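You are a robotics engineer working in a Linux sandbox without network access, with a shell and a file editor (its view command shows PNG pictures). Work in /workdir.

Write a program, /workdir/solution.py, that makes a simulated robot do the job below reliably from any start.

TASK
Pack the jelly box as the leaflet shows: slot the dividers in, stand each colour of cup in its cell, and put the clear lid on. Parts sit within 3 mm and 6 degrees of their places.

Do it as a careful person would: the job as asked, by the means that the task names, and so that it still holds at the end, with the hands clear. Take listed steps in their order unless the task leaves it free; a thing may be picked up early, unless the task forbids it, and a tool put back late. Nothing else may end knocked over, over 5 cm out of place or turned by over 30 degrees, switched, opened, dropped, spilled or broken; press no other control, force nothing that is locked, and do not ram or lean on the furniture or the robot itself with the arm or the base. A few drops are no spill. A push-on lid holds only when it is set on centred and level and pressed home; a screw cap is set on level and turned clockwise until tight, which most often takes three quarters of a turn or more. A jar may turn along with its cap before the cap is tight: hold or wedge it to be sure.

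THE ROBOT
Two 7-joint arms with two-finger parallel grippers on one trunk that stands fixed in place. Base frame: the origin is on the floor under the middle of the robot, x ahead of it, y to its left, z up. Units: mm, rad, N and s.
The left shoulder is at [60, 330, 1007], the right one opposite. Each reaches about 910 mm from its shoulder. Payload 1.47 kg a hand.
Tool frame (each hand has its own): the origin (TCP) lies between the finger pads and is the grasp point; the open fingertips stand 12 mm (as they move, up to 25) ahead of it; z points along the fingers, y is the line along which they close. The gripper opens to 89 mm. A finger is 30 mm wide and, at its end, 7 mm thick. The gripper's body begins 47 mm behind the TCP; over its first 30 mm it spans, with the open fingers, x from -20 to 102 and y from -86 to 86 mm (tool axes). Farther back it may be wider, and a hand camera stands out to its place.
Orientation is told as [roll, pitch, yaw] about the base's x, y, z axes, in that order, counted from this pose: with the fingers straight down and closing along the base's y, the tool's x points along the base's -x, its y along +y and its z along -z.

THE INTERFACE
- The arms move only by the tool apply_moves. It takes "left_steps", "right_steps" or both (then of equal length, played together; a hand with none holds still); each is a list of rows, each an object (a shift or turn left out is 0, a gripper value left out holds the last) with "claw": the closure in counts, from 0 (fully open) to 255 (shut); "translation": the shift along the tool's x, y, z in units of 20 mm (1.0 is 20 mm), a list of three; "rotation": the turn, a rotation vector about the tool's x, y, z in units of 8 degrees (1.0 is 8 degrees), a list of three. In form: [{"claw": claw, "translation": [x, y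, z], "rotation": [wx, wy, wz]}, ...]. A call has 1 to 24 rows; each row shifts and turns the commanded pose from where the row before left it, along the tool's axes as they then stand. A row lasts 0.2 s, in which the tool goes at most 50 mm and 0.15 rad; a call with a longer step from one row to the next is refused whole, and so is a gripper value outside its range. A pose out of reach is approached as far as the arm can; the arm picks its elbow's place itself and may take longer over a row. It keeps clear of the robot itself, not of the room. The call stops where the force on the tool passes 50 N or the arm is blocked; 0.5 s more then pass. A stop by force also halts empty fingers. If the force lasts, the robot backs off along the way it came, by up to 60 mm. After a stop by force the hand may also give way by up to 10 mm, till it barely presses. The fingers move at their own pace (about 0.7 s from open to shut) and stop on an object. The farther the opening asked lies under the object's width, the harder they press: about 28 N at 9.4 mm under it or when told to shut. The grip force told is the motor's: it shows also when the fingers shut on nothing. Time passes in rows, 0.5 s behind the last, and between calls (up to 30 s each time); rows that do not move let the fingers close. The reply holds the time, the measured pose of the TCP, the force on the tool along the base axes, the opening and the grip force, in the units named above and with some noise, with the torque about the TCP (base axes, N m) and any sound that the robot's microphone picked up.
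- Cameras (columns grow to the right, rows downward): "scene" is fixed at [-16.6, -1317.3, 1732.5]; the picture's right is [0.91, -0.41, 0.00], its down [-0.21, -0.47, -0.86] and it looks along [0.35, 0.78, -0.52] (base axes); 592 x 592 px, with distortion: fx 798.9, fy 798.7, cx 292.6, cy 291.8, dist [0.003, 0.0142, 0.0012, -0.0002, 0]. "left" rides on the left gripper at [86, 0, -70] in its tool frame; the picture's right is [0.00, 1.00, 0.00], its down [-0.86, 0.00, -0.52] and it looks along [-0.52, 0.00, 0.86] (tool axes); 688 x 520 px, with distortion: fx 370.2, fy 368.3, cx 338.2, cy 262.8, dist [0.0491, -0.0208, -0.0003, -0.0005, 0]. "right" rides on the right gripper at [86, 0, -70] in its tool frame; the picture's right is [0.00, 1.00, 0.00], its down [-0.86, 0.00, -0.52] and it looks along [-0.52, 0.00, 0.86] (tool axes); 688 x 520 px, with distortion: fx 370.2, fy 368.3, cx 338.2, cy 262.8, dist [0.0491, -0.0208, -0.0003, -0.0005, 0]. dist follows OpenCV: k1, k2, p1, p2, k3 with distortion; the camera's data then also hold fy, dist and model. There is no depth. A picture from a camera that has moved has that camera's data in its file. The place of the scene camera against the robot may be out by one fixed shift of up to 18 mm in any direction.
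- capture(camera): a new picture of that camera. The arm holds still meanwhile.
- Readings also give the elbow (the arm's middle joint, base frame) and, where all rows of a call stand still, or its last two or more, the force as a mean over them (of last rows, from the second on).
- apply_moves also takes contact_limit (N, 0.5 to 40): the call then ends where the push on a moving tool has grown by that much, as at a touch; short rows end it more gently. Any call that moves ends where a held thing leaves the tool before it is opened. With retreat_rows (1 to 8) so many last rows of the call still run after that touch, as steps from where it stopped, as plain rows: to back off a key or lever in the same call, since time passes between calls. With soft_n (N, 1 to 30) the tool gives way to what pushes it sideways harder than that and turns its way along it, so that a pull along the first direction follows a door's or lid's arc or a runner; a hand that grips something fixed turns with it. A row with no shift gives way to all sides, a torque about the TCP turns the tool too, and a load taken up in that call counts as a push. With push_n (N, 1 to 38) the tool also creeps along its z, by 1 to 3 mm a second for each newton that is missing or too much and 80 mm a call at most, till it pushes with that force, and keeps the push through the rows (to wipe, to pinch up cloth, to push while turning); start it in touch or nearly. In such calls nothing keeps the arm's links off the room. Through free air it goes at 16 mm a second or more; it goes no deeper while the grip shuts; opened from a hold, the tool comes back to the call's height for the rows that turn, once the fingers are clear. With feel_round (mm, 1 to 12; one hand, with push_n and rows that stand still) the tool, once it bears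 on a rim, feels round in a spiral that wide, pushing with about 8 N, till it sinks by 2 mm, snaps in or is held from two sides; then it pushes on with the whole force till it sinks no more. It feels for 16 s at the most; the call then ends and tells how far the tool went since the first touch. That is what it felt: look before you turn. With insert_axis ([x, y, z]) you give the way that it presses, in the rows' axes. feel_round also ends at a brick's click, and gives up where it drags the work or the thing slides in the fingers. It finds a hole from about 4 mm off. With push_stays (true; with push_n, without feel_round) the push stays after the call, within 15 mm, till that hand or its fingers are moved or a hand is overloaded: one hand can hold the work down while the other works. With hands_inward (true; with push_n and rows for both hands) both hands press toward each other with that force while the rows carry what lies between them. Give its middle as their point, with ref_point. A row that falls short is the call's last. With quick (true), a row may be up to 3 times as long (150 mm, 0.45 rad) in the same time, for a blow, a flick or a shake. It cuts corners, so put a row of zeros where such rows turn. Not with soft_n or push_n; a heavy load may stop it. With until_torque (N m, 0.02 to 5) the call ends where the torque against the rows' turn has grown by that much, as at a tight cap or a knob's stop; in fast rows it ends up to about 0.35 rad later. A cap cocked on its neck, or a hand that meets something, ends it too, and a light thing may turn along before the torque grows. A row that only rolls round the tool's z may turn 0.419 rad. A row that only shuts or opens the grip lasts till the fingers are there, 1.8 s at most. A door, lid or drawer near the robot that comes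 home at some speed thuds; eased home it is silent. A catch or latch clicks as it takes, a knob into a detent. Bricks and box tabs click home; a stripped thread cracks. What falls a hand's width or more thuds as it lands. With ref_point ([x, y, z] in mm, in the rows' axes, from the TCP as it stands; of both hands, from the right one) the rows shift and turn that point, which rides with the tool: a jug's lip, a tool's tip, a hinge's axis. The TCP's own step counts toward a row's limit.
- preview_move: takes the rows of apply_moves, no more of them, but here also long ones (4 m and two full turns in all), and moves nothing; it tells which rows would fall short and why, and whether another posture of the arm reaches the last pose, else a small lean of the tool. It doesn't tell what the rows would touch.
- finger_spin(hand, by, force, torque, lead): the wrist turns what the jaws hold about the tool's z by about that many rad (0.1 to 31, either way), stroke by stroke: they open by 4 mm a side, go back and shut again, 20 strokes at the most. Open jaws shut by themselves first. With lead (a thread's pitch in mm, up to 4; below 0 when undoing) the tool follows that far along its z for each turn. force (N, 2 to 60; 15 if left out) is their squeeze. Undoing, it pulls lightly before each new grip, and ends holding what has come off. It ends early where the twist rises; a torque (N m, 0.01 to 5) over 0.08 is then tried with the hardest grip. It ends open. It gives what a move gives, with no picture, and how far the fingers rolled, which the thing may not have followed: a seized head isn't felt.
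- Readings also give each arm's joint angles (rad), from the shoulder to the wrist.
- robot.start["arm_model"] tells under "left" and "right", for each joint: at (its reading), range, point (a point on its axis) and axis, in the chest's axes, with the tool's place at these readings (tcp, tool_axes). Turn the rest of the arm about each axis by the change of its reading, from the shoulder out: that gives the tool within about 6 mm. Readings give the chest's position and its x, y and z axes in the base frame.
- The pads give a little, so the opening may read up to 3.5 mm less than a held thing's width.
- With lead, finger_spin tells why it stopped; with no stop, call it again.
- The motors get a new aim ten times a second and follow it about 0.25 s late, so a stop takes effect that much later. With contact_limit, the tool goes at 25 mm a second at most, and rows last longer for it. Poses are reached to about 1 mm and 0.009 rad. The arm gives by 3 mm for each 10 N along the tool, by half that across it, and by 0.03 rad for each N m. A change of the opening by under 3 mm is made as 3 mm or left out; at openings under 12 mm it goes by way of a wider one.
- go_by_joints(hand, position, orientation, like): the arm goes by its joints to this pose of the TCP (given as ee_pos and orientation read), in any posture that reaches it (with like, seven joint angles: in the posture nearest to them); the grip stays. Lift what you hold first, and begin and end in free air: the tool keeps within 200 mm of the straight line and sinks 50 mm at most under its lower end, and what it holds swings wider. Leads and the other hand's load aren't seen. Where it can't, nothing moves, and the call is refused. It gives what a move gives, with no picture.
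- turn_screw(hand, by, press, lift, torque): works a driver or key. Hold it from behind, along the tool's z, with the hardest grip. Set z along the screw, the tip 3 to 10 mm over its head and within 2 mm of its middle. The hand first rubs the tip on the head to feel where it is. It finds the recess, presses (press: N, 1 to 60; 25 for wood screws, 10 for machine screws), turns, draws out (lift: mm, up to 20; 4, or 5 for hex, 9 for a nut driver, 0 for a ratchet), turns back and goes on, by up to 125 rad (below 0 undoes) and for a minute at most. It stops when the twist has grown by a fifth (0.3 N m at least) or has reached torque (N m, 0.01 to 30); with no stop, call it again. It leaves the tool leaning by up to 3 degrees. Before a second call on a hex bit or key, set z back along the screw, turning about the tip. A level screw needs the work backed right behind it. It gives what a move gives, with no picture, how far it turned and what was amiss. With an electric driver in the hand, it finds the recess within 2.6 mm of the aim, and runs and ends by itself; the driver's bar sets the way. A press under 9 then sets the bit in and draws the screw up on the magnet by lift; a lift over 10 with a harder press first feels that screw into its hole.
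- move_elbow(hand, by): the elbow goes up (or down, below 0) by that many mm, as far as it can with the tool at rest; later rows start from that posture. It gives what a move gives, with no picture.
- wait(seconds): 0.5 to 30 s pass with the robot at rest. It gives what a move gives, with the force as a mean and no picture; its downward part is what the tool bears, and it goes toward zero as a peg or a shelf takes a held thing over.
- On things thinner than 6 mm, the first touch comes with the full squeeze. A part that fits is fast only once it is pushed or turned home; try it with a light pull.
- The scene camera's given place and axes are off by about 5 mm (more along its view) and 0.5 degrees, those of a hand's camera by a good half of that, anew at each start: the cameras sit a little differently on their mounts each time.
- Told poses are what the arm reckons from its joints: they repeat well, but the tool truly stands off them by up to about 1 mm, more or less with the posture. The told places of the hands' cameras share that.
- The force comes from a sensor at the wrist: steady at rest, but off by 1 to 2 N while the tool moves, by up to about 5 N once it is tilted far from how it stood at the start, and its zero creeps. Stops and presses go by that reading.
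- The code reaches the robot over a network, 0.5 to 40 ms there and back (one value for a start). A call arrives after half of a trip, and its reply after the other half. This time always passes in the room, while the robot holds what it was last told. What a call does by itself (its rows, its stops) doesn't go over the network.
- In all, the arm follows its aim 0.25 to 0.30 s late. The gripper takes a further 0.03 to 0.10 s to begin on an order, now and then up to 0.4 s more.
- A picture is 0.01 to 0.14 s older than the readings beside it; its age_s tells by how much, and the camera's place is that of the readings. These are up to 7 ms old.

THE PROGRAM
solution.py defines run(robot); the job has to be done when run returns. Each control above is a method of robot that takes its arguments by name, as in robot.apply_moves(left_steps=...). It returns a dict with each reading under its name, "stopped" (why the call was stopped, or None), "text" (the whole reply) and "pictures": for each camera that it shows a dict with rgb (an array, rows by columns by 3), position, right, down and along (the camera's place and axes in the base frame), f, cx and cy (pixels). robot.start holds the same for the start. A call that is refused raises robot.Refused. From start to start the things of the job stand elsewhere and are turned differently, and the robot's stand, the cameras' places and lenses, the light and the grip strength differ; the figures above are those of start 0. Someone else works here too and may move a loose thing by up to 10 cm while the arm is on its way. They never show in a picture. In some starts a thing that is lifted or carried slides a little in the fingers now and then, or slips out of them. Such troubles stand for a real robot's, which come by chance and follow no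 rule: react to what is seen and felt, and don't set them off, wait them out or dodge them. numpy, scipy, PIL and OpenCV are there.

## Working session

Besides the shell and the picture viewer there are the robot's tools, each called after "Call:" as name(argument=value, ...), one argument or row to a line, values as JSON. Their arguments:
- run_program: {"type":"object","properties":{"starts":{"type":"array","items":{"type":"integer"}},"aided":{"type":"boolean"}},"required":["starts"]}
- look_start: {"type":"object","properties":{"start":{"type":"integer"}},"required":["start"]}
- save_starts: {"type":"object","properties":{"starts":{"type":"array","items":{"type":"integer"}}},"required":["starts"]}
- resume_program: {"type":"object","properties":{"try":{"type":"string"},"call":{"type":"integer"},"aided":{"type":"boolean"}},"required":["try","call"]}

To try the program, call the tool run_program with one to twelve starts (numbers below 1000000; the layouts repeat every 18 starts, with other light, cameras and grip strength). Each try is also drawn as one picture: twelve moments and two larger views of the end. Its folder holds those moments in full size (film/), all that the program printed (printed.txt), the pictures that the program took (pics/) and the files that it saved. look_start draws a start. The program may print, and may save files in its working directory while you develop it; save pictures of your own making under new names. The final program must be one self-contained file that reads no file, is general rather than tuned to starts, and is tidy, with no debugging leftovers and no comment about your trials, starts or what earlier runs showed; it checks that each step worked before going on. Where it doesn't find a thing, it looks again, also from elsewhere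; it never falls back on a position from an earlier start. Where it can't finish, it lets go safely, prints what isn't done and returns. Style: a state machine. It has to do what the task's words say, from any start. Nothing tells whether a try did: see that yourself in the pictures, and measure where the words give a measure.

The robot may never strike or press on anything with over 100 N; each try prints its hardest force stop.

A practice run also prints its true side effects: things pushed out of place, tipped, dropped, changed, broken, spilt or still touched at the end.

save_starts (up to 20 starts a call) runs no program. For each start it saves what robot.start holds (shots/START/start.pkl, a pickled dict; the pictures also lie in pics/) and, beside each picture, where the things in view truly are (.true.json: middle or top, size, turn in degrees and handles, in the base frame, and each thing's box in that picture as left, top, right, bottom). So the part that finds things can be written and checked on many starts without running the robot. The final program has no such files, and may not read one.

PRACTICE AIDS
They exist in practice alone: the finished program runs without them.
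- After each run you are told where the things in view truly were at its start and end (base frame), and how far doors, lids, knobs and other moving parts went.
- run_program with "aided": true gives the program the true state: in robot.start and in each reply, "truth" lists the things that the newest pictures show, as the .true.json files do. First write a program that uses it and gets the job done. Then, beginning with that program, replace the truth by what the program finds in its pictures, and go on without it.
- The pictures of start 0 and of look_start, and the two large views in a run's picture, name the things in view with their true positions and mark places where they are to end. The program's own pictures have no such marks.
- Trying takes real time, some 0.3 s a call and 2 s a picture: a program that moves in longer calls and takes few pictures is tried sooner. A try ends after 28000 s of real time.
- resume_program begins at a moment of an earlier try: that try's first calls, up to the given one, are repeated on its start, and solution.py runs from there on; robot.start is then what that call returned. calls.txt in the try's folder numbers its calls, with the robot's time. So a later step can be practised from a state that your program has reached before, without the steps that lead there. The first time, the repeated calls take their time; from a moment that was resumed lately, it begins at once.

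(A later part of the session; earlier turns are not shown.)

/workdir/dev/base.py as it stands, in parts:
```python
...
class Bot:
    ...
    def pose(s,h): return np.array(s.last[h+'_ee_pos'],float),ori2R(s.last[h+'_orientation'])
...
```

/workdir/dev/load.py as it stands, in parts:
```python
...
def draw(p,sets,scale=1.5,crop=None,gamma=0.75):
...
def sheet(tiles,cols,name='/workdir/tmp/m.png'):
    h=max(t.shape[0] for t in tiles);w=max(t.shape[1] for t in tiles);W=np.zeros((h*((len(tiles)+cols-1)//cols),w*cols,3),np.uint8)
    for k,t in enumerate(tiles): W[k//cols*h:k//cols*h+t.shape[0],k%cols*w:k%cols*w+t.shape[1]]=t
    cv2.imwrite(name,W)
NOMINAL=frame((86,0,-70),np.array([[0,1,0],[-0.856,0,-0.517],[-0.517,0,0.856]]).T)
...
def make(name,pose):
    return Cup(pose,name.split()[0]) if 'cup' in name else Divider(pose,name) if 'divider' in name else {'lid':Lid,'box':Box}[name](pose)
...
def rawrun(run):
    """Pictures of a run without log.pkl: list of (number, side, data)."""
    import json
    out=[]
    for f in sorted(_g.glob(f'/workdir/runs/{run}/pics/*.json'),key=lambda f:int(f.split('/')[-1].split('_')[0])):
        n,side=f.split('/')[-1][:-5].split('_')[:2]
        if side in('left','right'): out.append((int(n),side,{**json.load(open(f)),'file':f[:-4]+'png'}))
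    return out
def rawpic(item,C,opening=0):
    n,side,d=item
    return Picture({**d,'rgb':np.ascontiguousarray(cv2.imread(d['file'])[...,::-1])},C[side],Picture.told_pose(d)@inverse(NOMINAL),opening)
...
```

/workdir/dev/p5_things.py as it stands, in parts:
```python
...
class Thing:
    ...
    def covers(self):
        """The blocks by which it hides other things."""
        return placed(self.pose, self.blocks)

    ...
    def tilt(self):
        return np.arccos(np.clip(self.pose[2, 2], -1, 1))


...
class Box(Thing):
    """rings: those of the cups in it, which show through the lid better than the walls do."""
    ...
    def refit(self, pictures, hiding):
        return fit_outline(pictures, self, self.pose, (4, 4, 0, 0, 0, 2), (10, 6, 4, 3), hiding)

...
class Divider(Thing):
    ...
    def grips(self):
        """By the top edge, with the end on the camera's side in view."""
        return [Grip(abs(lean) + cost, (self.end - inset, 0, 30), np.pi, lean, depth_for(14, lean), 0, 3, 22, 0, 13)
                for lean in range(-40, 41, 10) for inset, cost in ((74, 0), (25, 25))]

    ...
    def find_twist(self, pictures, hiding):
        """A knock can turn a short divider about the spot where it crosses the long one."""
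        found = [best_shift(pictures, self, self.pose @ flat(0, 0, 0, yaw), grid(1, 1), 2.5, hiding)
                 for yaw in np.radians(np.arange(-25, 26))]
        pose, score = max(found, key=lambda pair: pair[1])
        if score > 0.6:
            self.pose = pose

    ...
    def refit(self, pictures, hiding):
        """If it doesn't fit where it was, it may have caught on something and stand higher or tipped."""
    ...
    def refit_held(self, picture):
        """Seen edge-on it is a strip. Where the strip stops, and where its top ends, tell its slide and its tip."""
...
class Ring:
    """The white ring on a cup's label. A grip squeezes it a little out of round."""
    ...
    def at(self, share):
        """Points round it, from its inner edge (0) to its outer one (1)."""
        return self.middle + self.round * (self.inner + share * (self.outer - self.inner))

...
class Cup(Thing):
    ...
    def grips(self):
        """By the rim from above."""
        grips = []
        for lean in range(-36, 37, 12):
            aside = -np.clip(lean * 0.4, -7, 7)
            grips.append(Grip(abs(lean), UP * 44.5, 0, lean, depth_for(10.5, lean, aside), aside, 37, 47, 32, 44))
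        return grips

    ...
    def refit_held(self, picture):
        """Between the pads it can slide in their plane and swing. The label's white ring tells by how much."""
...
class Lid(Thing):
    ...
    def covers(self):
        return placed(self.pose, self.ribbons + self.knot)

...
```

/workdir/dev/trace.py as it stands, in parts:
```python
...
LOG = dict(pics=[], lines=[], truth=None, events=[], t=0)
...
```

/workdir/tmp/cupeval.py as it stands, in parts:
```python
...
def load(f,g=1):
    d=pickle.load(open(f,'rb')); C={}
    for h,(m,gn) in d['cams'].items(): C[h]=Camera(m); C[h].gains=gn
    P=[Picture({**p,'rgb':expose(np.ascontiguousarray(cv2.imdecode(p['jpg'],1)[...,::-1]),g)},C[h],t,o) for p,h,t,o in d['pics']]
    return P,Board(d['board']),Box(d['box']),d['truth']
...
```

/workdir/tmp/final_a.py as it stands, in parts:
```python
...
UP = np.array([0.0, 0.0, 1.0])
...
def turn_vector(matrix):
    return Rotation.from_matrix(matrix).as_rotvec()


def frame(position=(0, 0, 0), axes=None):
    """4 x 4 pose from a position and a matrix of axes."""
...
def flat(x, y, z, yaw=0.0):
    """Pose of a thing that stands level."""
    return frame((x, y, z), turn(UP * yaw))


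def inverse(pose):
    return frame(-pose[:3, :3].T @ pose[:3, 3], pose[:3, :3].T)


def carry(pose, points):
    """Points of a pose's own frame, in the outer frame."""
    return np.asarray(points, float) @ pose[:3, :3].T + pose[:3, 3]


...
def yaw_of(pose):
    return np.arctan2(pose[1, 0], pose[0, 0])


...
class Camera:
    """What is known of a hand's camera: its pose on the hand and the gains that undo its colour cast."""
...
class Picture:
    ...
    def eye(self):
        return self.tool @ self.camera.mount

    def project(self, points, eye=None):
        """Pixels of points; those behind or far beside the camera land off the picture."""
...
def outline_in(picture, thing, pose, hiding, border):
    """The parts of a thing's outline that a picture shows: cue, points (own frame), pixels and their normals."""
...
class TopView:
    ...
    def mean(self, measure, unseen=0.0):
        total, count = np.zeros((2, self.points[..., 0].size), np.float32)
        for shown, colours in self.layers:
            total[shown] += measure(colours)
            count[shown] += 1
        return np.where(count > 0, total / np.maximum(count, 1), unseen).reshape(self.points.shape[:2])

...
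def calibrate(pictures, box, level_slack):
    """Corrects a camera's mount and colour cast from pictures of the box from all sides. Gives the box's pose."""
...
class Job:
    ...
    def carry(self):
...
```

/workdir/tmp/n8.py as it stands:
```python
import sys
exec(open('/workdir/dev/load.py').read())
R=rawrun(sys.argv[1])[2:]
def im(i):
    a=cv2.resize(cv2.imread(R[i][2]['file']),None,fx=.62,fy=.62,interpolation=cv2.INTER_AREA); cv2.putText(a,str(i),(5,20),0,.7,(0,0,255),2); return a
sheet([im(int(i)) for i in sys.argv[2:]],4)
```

View /workdir/tmp/m.png

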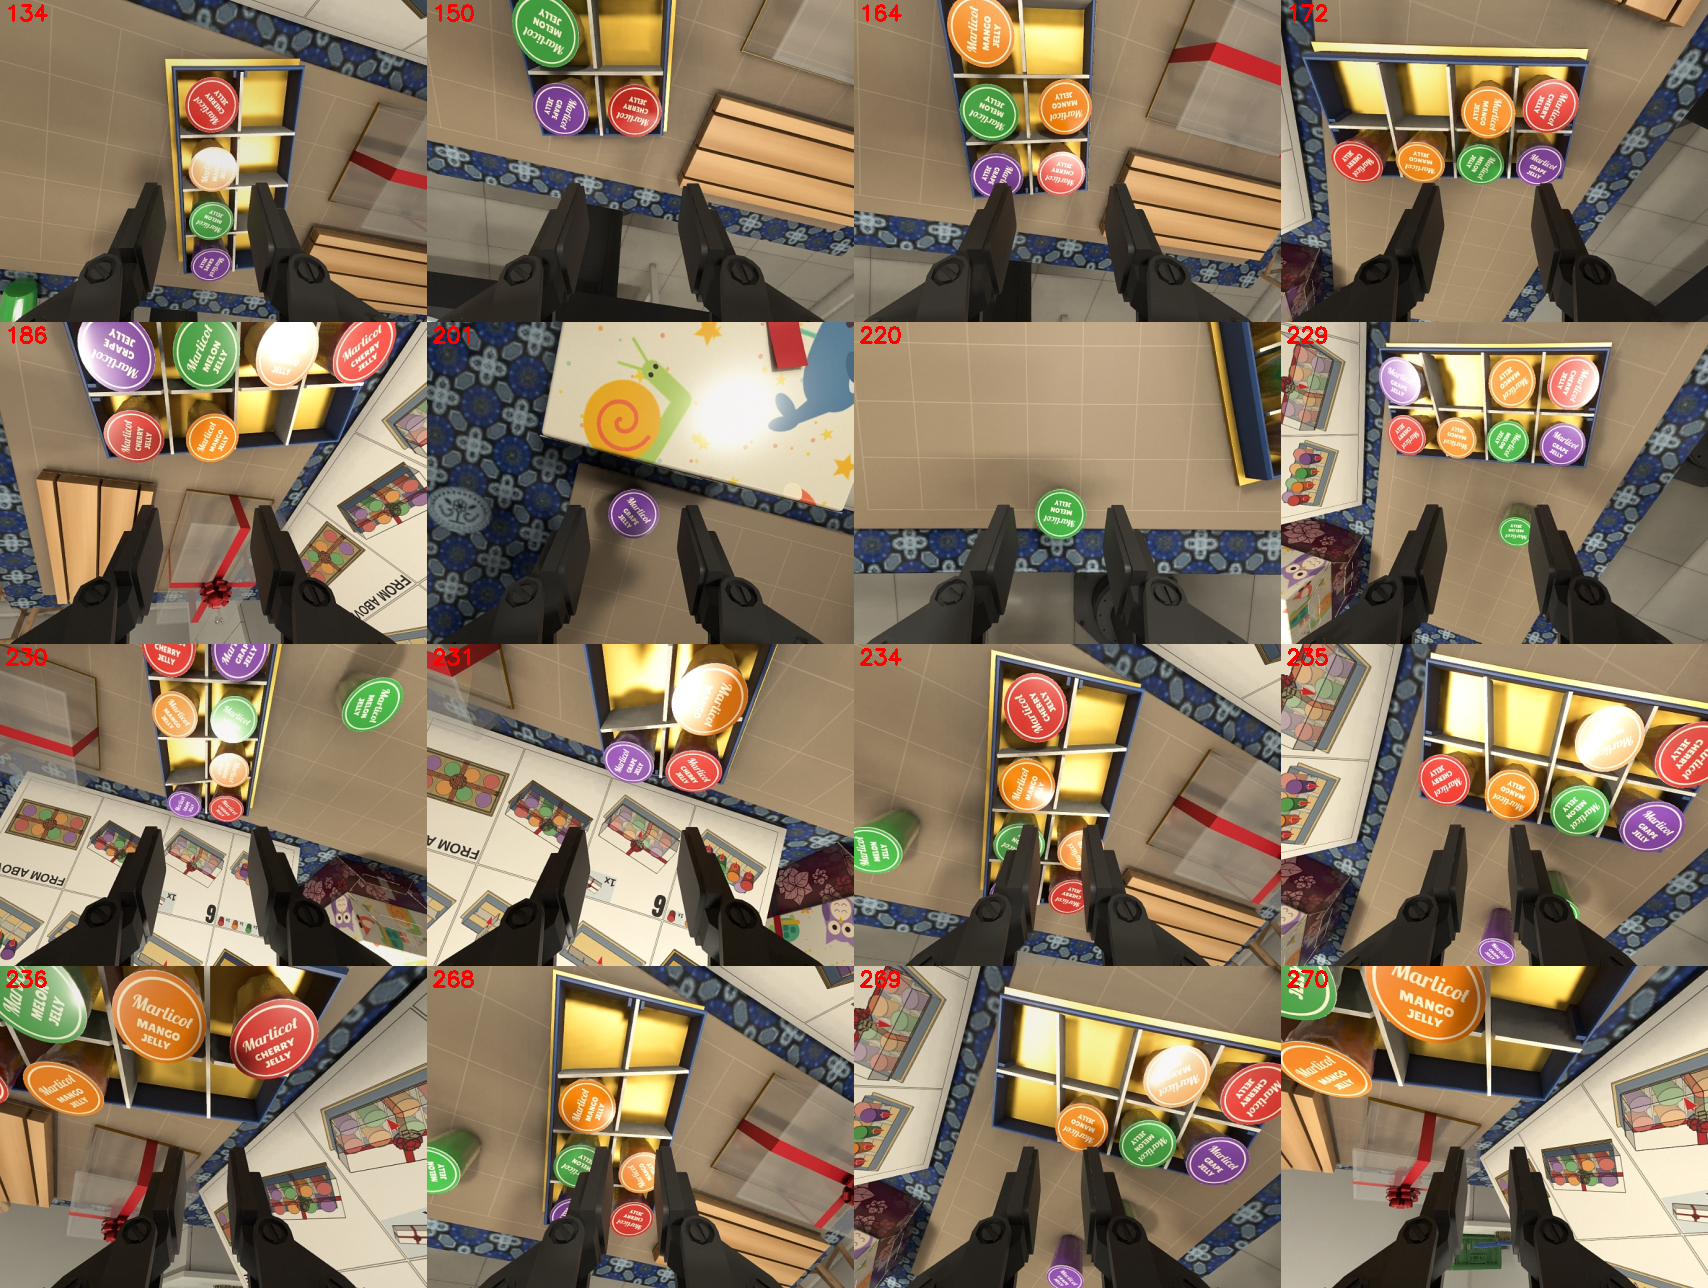

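```bash
cd /workdir; python3 tmp/n8.py 022_start122 198 202 203 204 205 221 222 223 224 225 226 227; cat > tmp/n9.py <<'EOF'
exec(open('/workdir/dev/load.py').read())
R=rawrun('022_start122')[2:]; C={h:Camera(NOMINAL.copy()) for h in('left','right')}
print(''.join(r[1][0] for r in R[:80]))
box=Box(flat(728,86,769,np.radians(16)))
for k in (55,62):
    box.pose=calibrate([rawpic(r,C) for r in R[k:k+7]],box,0)
print(LOG['lines']); pickle.dump((C['left'].mount,C['left'].gains,box.pose),open('tmp/c122.pkl','wb'))
places=Box.places(); tiles=[]
for idx,cups in (((234,235,236),(4,5,6,7,8,9)),((268,269,270),(4,5,6,8,9))):
    P=[rawpic(R[i],C,22) for i in idx]
    things=[make(places[i][0],box.pose@places[i][1]) for i in (0,1,2)+cups]
    hid=box.covers()+[k for t in things for k in t.covers()]
    d=Divider(box.pose@places[3][1],'short divider'); d.find_twist(P[:2],hid); print('twist',np.degrees(yaw_of(d.pose)))
    for n in (2,3):
        f=d.refit(P[:n],hid); d.pose=f.pose; print(n,f.hits,f.seen,f.pose[:3,3],np.degrees(yaw_of(f.pose)),np.degrees(d.tilt()))
    for p in P:
        o=np.vstack([px for _,_,px,_ in outline_in(p,d,d.pose,hid,2)]); c=o.mean(0).astype(int)
        tiles.append(draw(p,[(o,(0,0,255))],2,(max(c[0]-130,0),max(c[1]-110,0),c[0]+130,c[1]+110),1))
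sheet(tiles,3,'/workdir/tmp/m2.png')
EOF
python3 tmp/n9.py
```

```text
rrrrrrrrrrrrlllllllllllllllllllllllllllllllrrrrrrrrrrlllllllrrrrrrrrrrrrrrrrllllTraceback (most recent call last):
  File "/workdir/tmp/n9.py", line 6, in <module>
    box.pose=calibrate([rawpic(r,C) for r in R[k:k+7]],box,0)
             ~~~~~~~~~^^^^^^^^^^^^^^^^^^^^^^^^^^^^^^^^^^^^^^^
  File "/workdir/dev/p6_find.py", line 95, in calibrate
    raise Setback("the pictures of the box don't agree")
Setback: the pictures of the box don't agree
```

View /workdir/tmp/m.png

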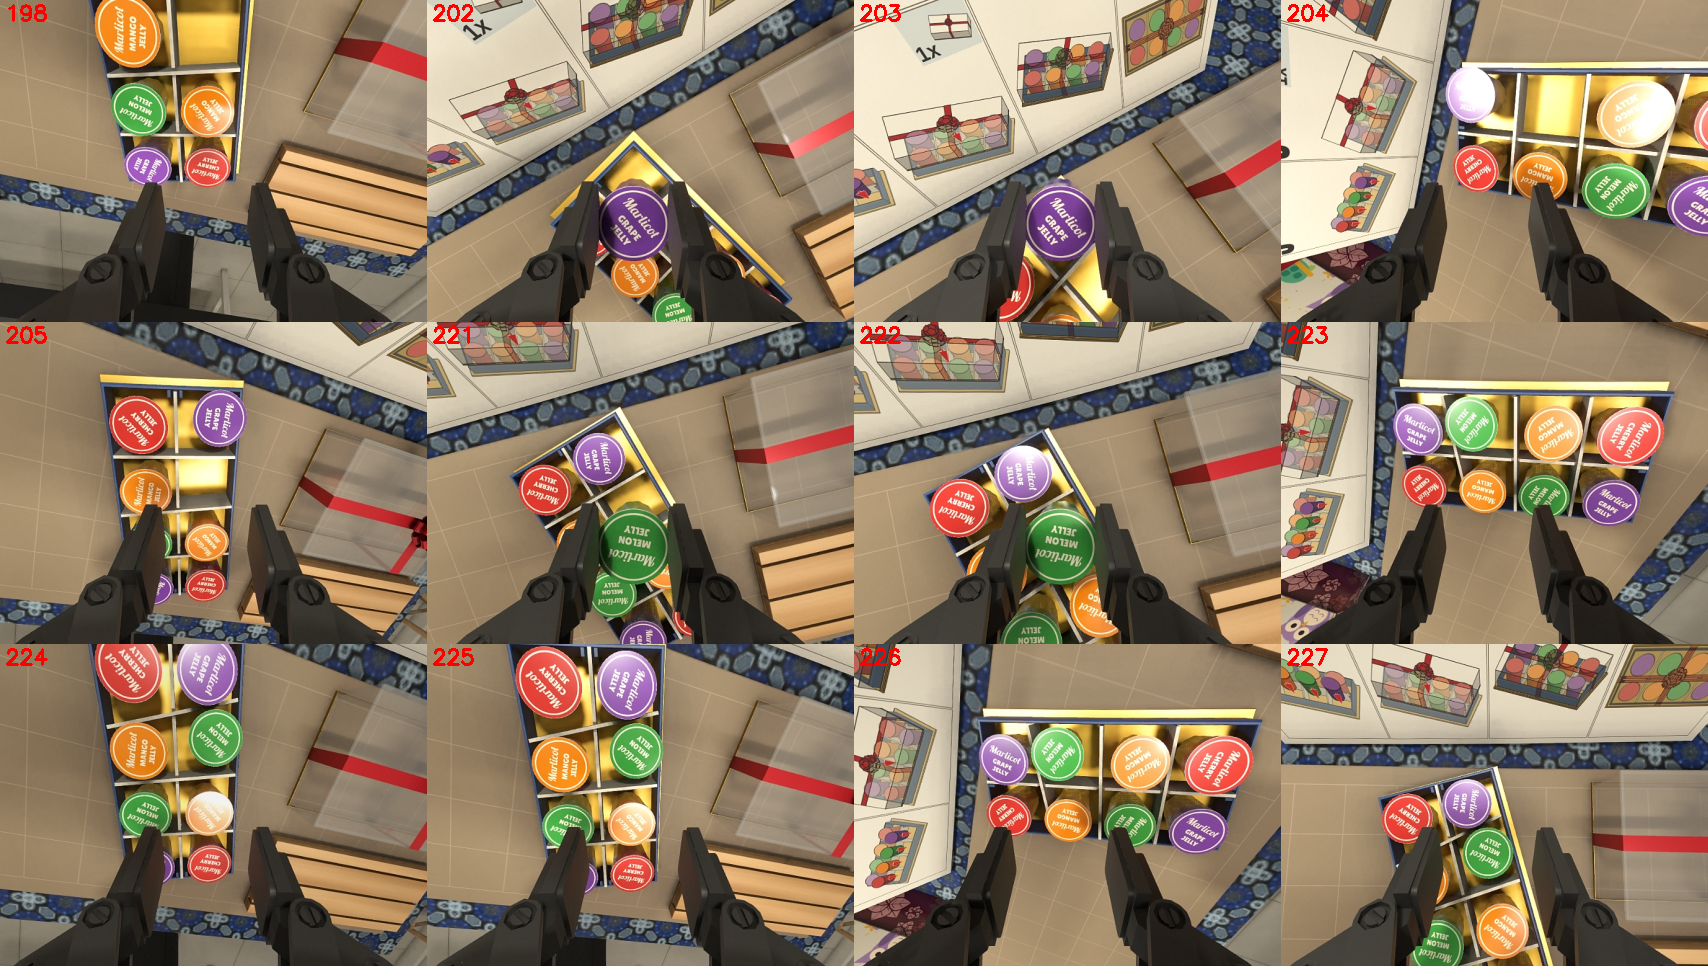

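View /workdir/tmp/m2.png

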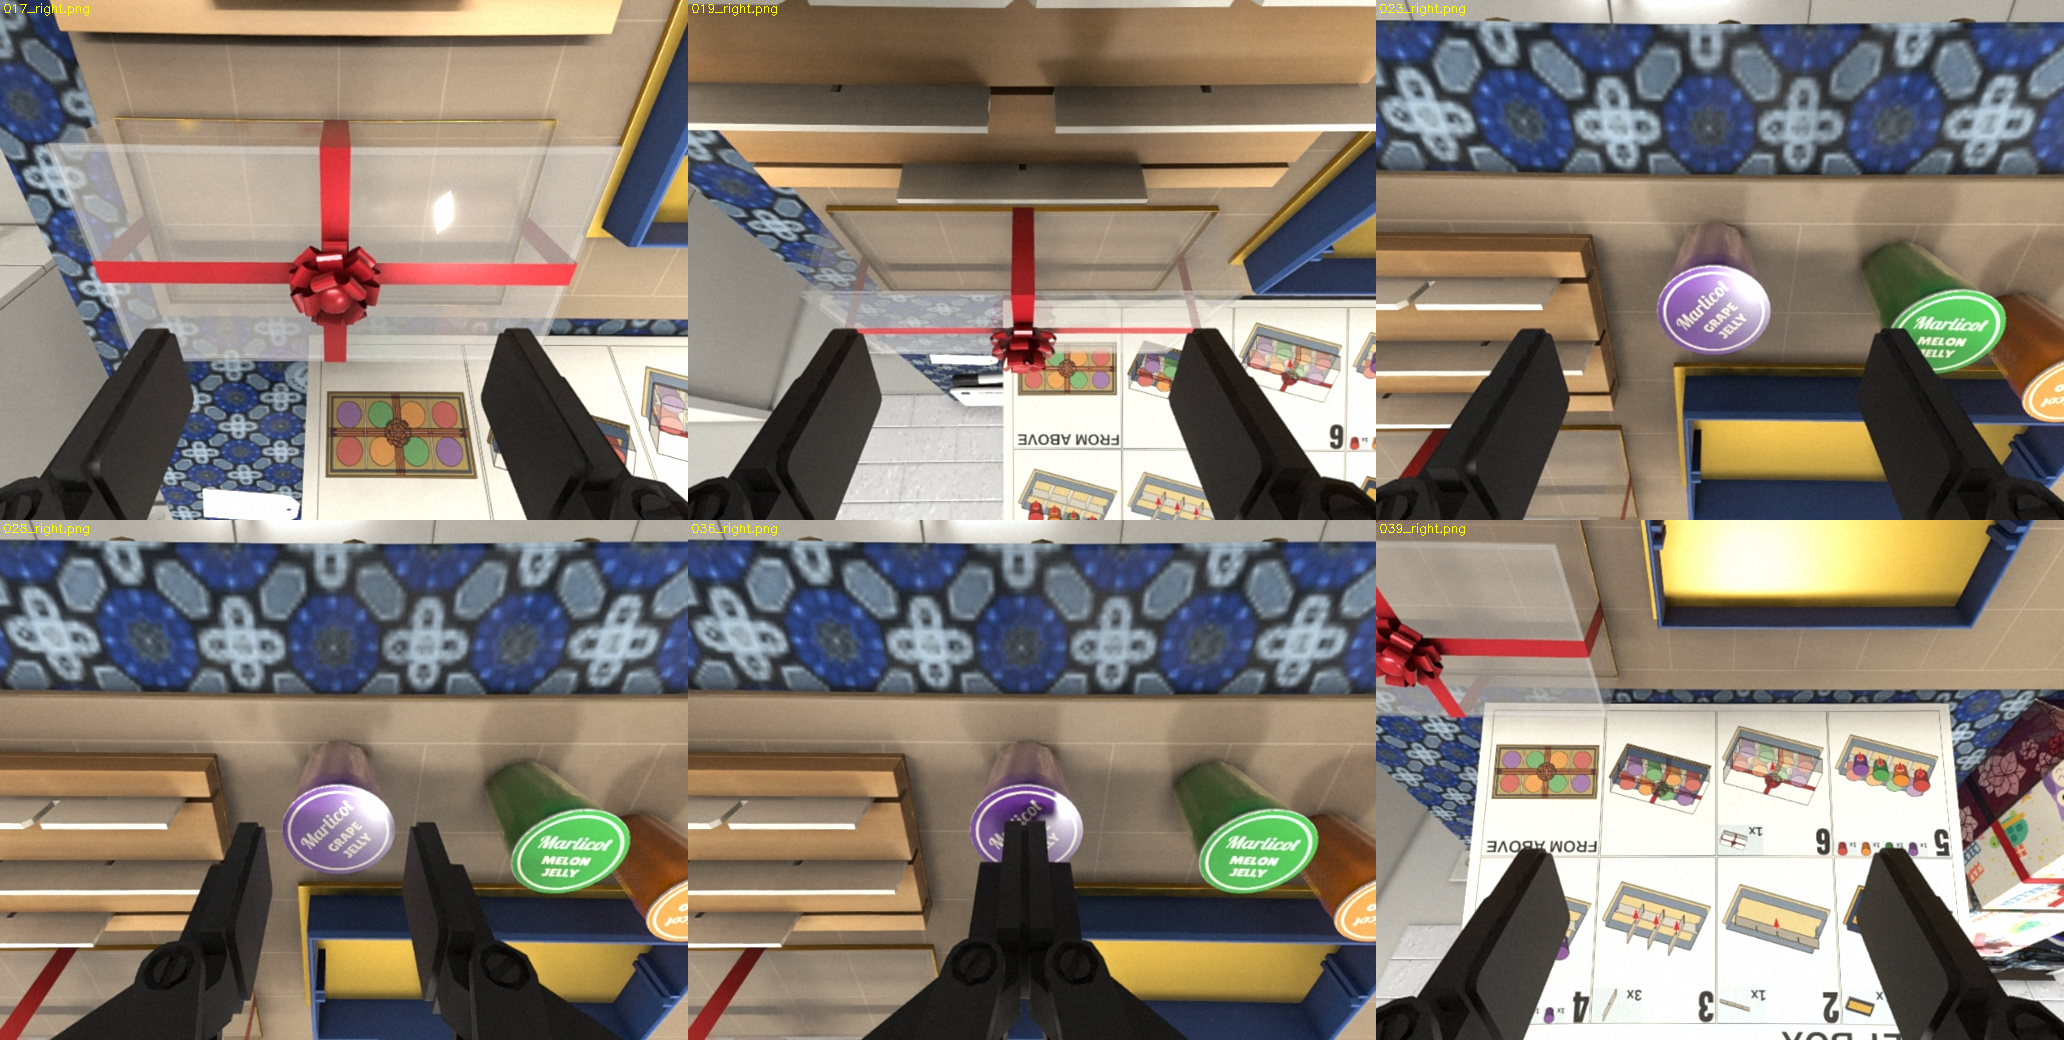

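```bash
cd /workdir; cat > tmp/n9.py <<'EOF'
exec(open('/workdir/dev/load.py').read())
R=rawrun('022_start122')[2:]; C={h:Camera(NOMINAL.copy()) for h in('left','right')}
box=Box(flat(682,110,769,np.radians(16)))
try:
    box.pose=calibrate([rawpic(r,C) for r in R[24:31]],box,10)
except Setback as e: print(e)
box=Box(flat(728,86,769,np.radians(16)))
for k,s in ((53,10),(53,0),(60,0)):
    box.pose[2,3]=769; box.pose=calibrate([rawpic(r,C) for r in R[k:k+7]],box,s)
print('\n'.join(LOG['lines'])); pickle.dump((C['left'].mount,C['left'].gains,box.pose),open('tmp/c122.pkl','wb'))
places=Box.places(); tiles=[]
def things_of(ix): return [make(places[i][0],box.pose@places[i][1]) for i in ix]
for i in list(range(160,200))+[202,203,204,205,221,222,223,224]:
    p=rawpic(R[i],C,37 if i in(202,203,221,222) else 44); hid=[k for t in things_of((0,1,2,3,4,5,6,7,8,9)) for k in t.covers()]
    f=box.refit([p],hid); d=inverse(box.pose)@f.pose; s=f"{i} box {f.hits}/{f.seen} {d[:2,3]} {np.degrees(yaw_of(d)):.1f}"
    c=things_of([9])[0]; g=c.refit([p],[]); s+=f" cup9 {g.hits}/{g.seen} {(inverse(c.pose)@g.pose)[:3,3]}"
    print(s, 'tcp',carry(inverse(box.pose),p.tool[:3,3]))
for idx,cups in (((234,235,236),(4,5,6,7,8,9)),((268,269,270),(4,5,6,8,9))):
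    P=[rawpic(R[i],C,22) for i in idx]
    hid=box.covers()+[k for t in things_of((0,1,2)+cups) for k in t.covers()]
    d=Divider(box.pose@places[3][1],'short divider'); d.find_twist(P[:2],hid); print('twist',np.degrees(yaw_of(d.pose)))
    for n in (2,3):
        f=d.refit(P[:n],hid); d.pose=f.pose; print(n,f.hits,f.seen,f.pose[:3,3],np.degrees(yaw_of(f.pose)),np.degrees(d.tilt()))
    for p in P:
        o=np.vstack([px for _,_,px,_ in outline_in(p,d,d.pose,hid,2)]); c=o.mean(0).astype(int)
        tiles.append(draw(p,[(o,(0,0,255))],2,(max(c[0]-130,0),max(c[1]-110,0),c[0]+130,c[1]+110),1))
sheet(tiles,3,'/workdir/tmp/m2.png')
EOF
python3 tmp/n9.py
```

```text
0 cal [681.9 109.4 769.3] [0.8 1.  0.9 0.8 0.8 0.7 0.7] [1.4 3.5 4.1]
0 cal [729.5  83.7 770.1] [0.8 1.  0.9 0.9 0.8 0.8 0.9] [ 0.8  0.1 -0.5]
0 cal [729.7  83.6 769. ] [0.8 1.  0.9 0.9 0.8 0.8 0.9] [-0.1 -0.5  0.9]
0 cal [729.9  84.5 769. ] [1.  0.9 0.9 1.  0.9 0.8 0.8] [1.8 0.5 3.9]
160 box [110]/[155] [-2.   1.3] -0.2 cup9 [52]/[144] [ -1.3 -10.1   5.7] tcp [-25.8 -26.4 131.1]
161 box [80]/[126] [-2.4  1.1] -0.2 cup9 [46]/[144] [-5.1  5.5 -2. ] tcp [-26.3 -24.9 104.1]
162 box [184]/[233] [-1.9  1.2] -0.2 cup9 [141]/[144] [ 1.4 -1.6 -1.7] tcp [-47.3  14.3 142. ]
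163 box [81]/[118] [-2.3  1.3] -0.2 cup9 [139]/[144] [ 0.8 -1.5 -1.8] tcp [-51.1 -24.2 148.2]
164 box [77]/[118] [-1.7  1. ] -0.3 cup9 [140]/[144] [ 1.4 -2.  -1.5] tcp [-66.8 -11.9 140.3]
165 box [68]/[100] [-1.5  2.4] -0.6 cup9 [142]/[144] [ 1.7 -2.1 -2. ] tcp [-44.4 -34.2 146.6]
166 box [116]/[127] [-2.1  1.4] -0.2 cup9 [143]/[144] [ 1.3 -1.6 -0.4] tcp [-21.  -28.2 129.6]
167 box [117]/[167] [-2.3  1.5] -0.3 cup9 [46]/[144] [-4.6 -9.5  0.3] tcp [-26.  -25.6 130.3]
168 box [105]/[121] [-2.2  0.9] -0.3 cup9 [48]/[144] [-10.1   8.3   5.6] tcp [-27.3 -24.5  98.9]
169 box [182]/[229] [-1.7  1.1] -0.2 cup9 [142]/[144] [-7.2  6.6 -1.7] tcp [-46.1  14.  142.1]
170 box [79]/[119] [-2.2  1.2] -0.2 cup9 [143]/[144] [-7.8  6.7 -1.9] tcp [-50.6 -24.3 147.5]
171 box [79]/[114] [-1.8  1.2] -0.3 cup9 [142]/[144] [-7.5  6.6 -1.8] tcp [-55.9 -18.6 146.2]
172 box [154]/[196] [-2.3  1.5] -0.2 cup9 [144]/[144] [-7.7  7.  -1.7] tcp [-33.5   4.5 145.7]
173 box [136]/[161] [-2.2  0.9] -0.2 cup9 [140]/[144] [-7.4  6.4 -0.7] tcp [-32.  -19.5 130.3]
174 box [134]/[165] [-2.   0.9] -0.2 cup9 [43]/[144] [-8.9  5.8  8. ] tcp [-27.3 -25.4 131.6]
175 box [86]/[119] [-1.6  0.9] -0.2 cup9 [50]/[144] [-6.2  5.2  7.5] tcp [-29.1 -22.7 106.9]
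176 box [185]/[225] [-2.1  1. ] -0.2 cup9 [140]/[144] [ 4.3 -3.4 -1.4] tcp [-47.   14.5 142.1]
177 box [76]/[118] [-2.  1.] -0.2 cup9 [137]/[144] [ 4.4 -3.4 -1.9] tcp [-50.7 -24.8 147.8]
178 box [82]/[120] [-1.4  0.9] -0.3 cup9 [135]/[144] [ 4.6 -3.6 -0.8] tcp [-63.6 -13.4 139.9]
179 box [64]/[97] [-1.2  2.5] -0.4 cup9 [139]/[144] [ 5.  -3.  -0.7] tcp [-40.8 -35.5 146.7]
180 box [126]/[136] [-2.3  1.1] -0.2 cup9 [141]/[144] [ 3.9 -3.2 -1.9] tcp [-18.5 -29.5 129. ]
181 box [129]/[167] [-2.5  1.1] -0.2 cup9 [53]/[144] [-1.5 -9.5  5.9] tcp [-26.6 -25.8 130.6]
182 box [103]/[118] [-2.1  1.1] -0.1 cup9 [42]/[144] [-3.   2.2  0.1] tcp [-25.6 -26.  108.3]
183 box [185]/[223] [-2.3  0.9] -0.2 cup9 [139]/[144] [ 2.6 -3.9 -1.4] tcp [-47.6  14.7 142.3]
184 box [76]/[118] [-2.   0.9] -0.2 cup9 [139]/[144] [ 2.7 -3.9 -1.7] tcp [-51.1 -24.4 148.1]
185 box [82]/[120] [-1.6  1. ] -0.3 cup9 [139]/[144] [ 3.1 -4.  -0.8] tcp [-65.1 -13.8 139.6]
186 box [68]/[98] [-1.5  2.3] -0.5 cup9 [142]/[144] [ 3.4 -4.1 -1.8] tcp [-42.4 -36.4 146.2]
187 box [122]/[132] [-1.9  1.4] -0.2 cup9 [140]/[144] [ 2.6 -3.3 -1.7] tcp [-20.5 -30.5 130.1]
188 box [103]/[165] [-2.4  1.3] -0.2 cup9 [44]/[144] [ -4.2 -10.4   6. ] tcp [-25.9 -26.3 130.3]
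189 box [78]/[115] [-2.3  1.2] -0.2 cup9 [38]/[144] [-6.1  5.  -2. ] tcp [-26.1 -26.7 106.2]
190 box [183]/[233] [-2.   1.2] -0.2 cup9 [139]/[144] [ 2.5 -2.5 -1.6] tcp [-47.   14.7 142. ]
191 box [81]/[119] [-2.1  1. ] -0.2 cup9 [139]/[144] [ 2.3 -2.7 -2. ] tcp [-50.4 -24.3 147.6]
192 box [82]/[118] [-1.8  1. ] -0.3 cup9 [141]/[144] [ 2.7 -3.  -1.6] tcp [-65.3 -12.8 139.7]
193 box [70]/[100] [-1.6  2.4] -0.5 cup9 [139]/[144] [ 2.8 -2.2 -0.3] tcp [-43.  -35.4 146.1]
194 box [122]/[130] [-2.3  1.3] -0.2 cup9 [143]/[144] [ 2.  -2.2 -1.9] tcp [-20.1 -29.  129.3]
195 box [104]/[168] [-2.5  1.2] -0.2 cup9 [40]/[144] [-3.7 -9.1  1.3] tcp [-26.  -26.8 129.8]
196 box [109]/[132] [-2.3  1.2] -0.2 cup9 [58]/[144] [ 8.1 -9.6 -7.6] tcp [-26.4 -25.1 102.1]
197 box [186]/[227] [-2.1  1. ] -0.2 cup9 [140]/[144] [-2.8  1.  -1.1] tcp [-47.   14.6 141.9]
198 box [78]/[119] [-2.2  1.1] -0.2 cup9 [138]/[144] [-3.   1.1 -1.7] tcp [-51.1 -23.7 148.2]
199 box [15]/[15] [0.  1.3] -0.1 cup9 [0]/[0] [-17.8  -9.9 -10. ] tcp [138.2 301.7 135.7]
202 box [66]/[76] [-2.4  1.5] -0.2 cup9 [0]/[0] [-17.8  -9.9 -10. ] tcp [ 73.4 -25.1 133.9]
203 box [11]/[40] [-0.3 -1.1] -0.3 cup9 [0]/[0] [-17.8  -9.9 -10. ] tcp [ 67.7 -18.7 107.2]
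204 box [90]/[151] [-1.9  0.8] -0.2 cup9 [112]/[144] [-2.8  0.9 -2. ] tcp [ 33.9  25.6 132.3]
205 box [129]/[168] [-1.3  1.3] -0.2 cup9 [129]/[144] [-1.5  1.2  0.6] tcp [ 30.  -11.7 141.1]
221 box [95]/[114] [-1.8  1. ] -0.1 cup9 [17]/[35] [-12.   -3.6   6.1] tcp [ 23.4 -23.8 132.9]
222 box [70]/[94] [-1.7  0.7] -0.2 cup9 [44]/[47] [-2.5  0.7 -0.2] tcp [ 21.3 -23.2 106.2]
223 box [163]/[211] [-1.4  1. ] -0.1 cup9 [137]/[144] [-2.7  1.  -1.8] tcp [  2.5  13.  142.4]
224 box [93]/[128] [-1.2  0.9] -0.3 cup9 [97]/[144] [-3.4  0.6 -2.8] tcp [-20.3 -10.9 141.6]
twist 115.90214823449709
2 [52 48] [58 52] [776.6  99.2 772.3] 116.80904387617841 0.7625759359558475
3 [58 33 48] [59 52 49] [776.9  99.2 773. ] 116.91389778222782 0.4066130755654484
twist 116.9021482344971
2 [50 42] [57 45] [777.2  98.  770.7] 116.94910407212814 0.21578015576295623
3 [50 42 34] [57 45 42] [777.3  98.  770.5] 117.0172023736613 0.2490275185543957
```

```bash
cd /workdir; cat > tmp/n10.py <<'EOF'
exec(open('/workdir/dev/load.py').read())
R=rawrun('022_start122')[2:]; m,g,bp=pickle.load(open('tmp/c122.pkl','rb')); C={'left':Camera(m)}; C['left'].gains=g
tiles=[]
for i,col in [(k,'orange') for k in (160,161,167,168,174,175,181,182,195,196)]+[(221,'green'),(222,'green')]:
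    p=rawpic(R[i],C,36.4); z=p.tool[:3,2]; lean=np.degrees(np.arcsin(p.tool[2,0]))
    if i in (160,167,174,181,195,221):
        grip=min(Cup(np.eye(4),col).grips(),key=lambda g:abs(np.degrees(np.arcsin(g.pose[2,0]))-lean)); load=inverse(grip.pose)
    cup=Cup(p.tool@load,col); f=cup.refit_held(p); d=inverse(cup.pose@frame(UP*46))@f.pose@frame(UP*46)
    sight=carry(inverse(cup.pose@frame(UP*46)),p.eye[:3,3]); 
    print(i,f'lean {lean:.1f}',f.hits,f.seen,'top moved',d[:3,3],'swing',np.degrees(turn_vector(d[:3,:3])),'sight',(sight/np.linalg.norm(sight)).round(2).tolist())
    o=p.project(carry(f.pose,Ring(UP*46,True).at(.5))); o0=p.project(carry(p.tool@inverse(grip.pose),Ring(UP*46,True).at(.5)))
    a=draw(p,[(o,(255,0,0)),(o0,(0,0,0))],2,(240,240,440,440),1); cv2.putText(a,str(i),(5,20),0,.7,(0,0,255),2); tiles.append(a)
    if f.share>.3: load=inverse(p.tool)@f.pose
sheet(tiles,4)
EOF
python3 tmp/n10.py
```

```text
160 lean 12.1 [86] [86] top moved [-0.   0.2  0.3] swing [0. 0. 0.] sight [-0.56, 0.02, 0.83]
161 lean 15.9 [86] [86] top moved [0. 0. 0.] swing [0. 0. 0.] sight [-0.56, 0.02, 0.83]
167 lean 12.0 [86] [86] top moved [ 0.   0.2 -0.4] swing [0. 0. 0.] sight [-0.56, 0.02, 0.83]
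168 lean 5.6 [86] [86] top moved [0. 0. 0.] swing [0. 0. 0.] sight [-0.56, 0.02, 0.83]
174 lean 24.5 [86] [86] top moved [0.1 0.2 1.2] swing [0. 0. 0.] sight [-0.39, 0.02, 0.92]
175 lean 35.4 [86] [86] top moved [-0.  0.  0.] swing [0. 0. 0.] sight [-0.39, 0.02, 0.92]
181 lean 12.2 [86] [86] top moved [ 0.1  0.2 -0.5] swing [0. 0. 0.] sight [-0.56, 0.02, 0.83]
182 lean 17.8 [86] [86] top moved [ 0.1  0.  -0.2] swing [0. 0. 0.] sight [-0.56, 0.02, 0.83]
195 lean 12.0 [86] [86] top moved [-0.   0.3  0.3] swing [0. 0. 0.] sight [-0.56, 0.02, 0.83]
196 lean 12.0 [86] [86] top moved [ 0.1 -0.  -0.1] swing [0. 0. 0.] sight [-0.56, 0.02, 0.83]
221 lean 24.0 [86] [86] top moved [-0.   0.3  0.1] swing [0. 0. 0.] sight [-0.39, 0.02, 0.92]
222 lean 35.8 [86] [86] top moved [ 0.   0.  -0.1] swing [0. 0. 0.] sight [-0.39, 0.02, 0.92]
```

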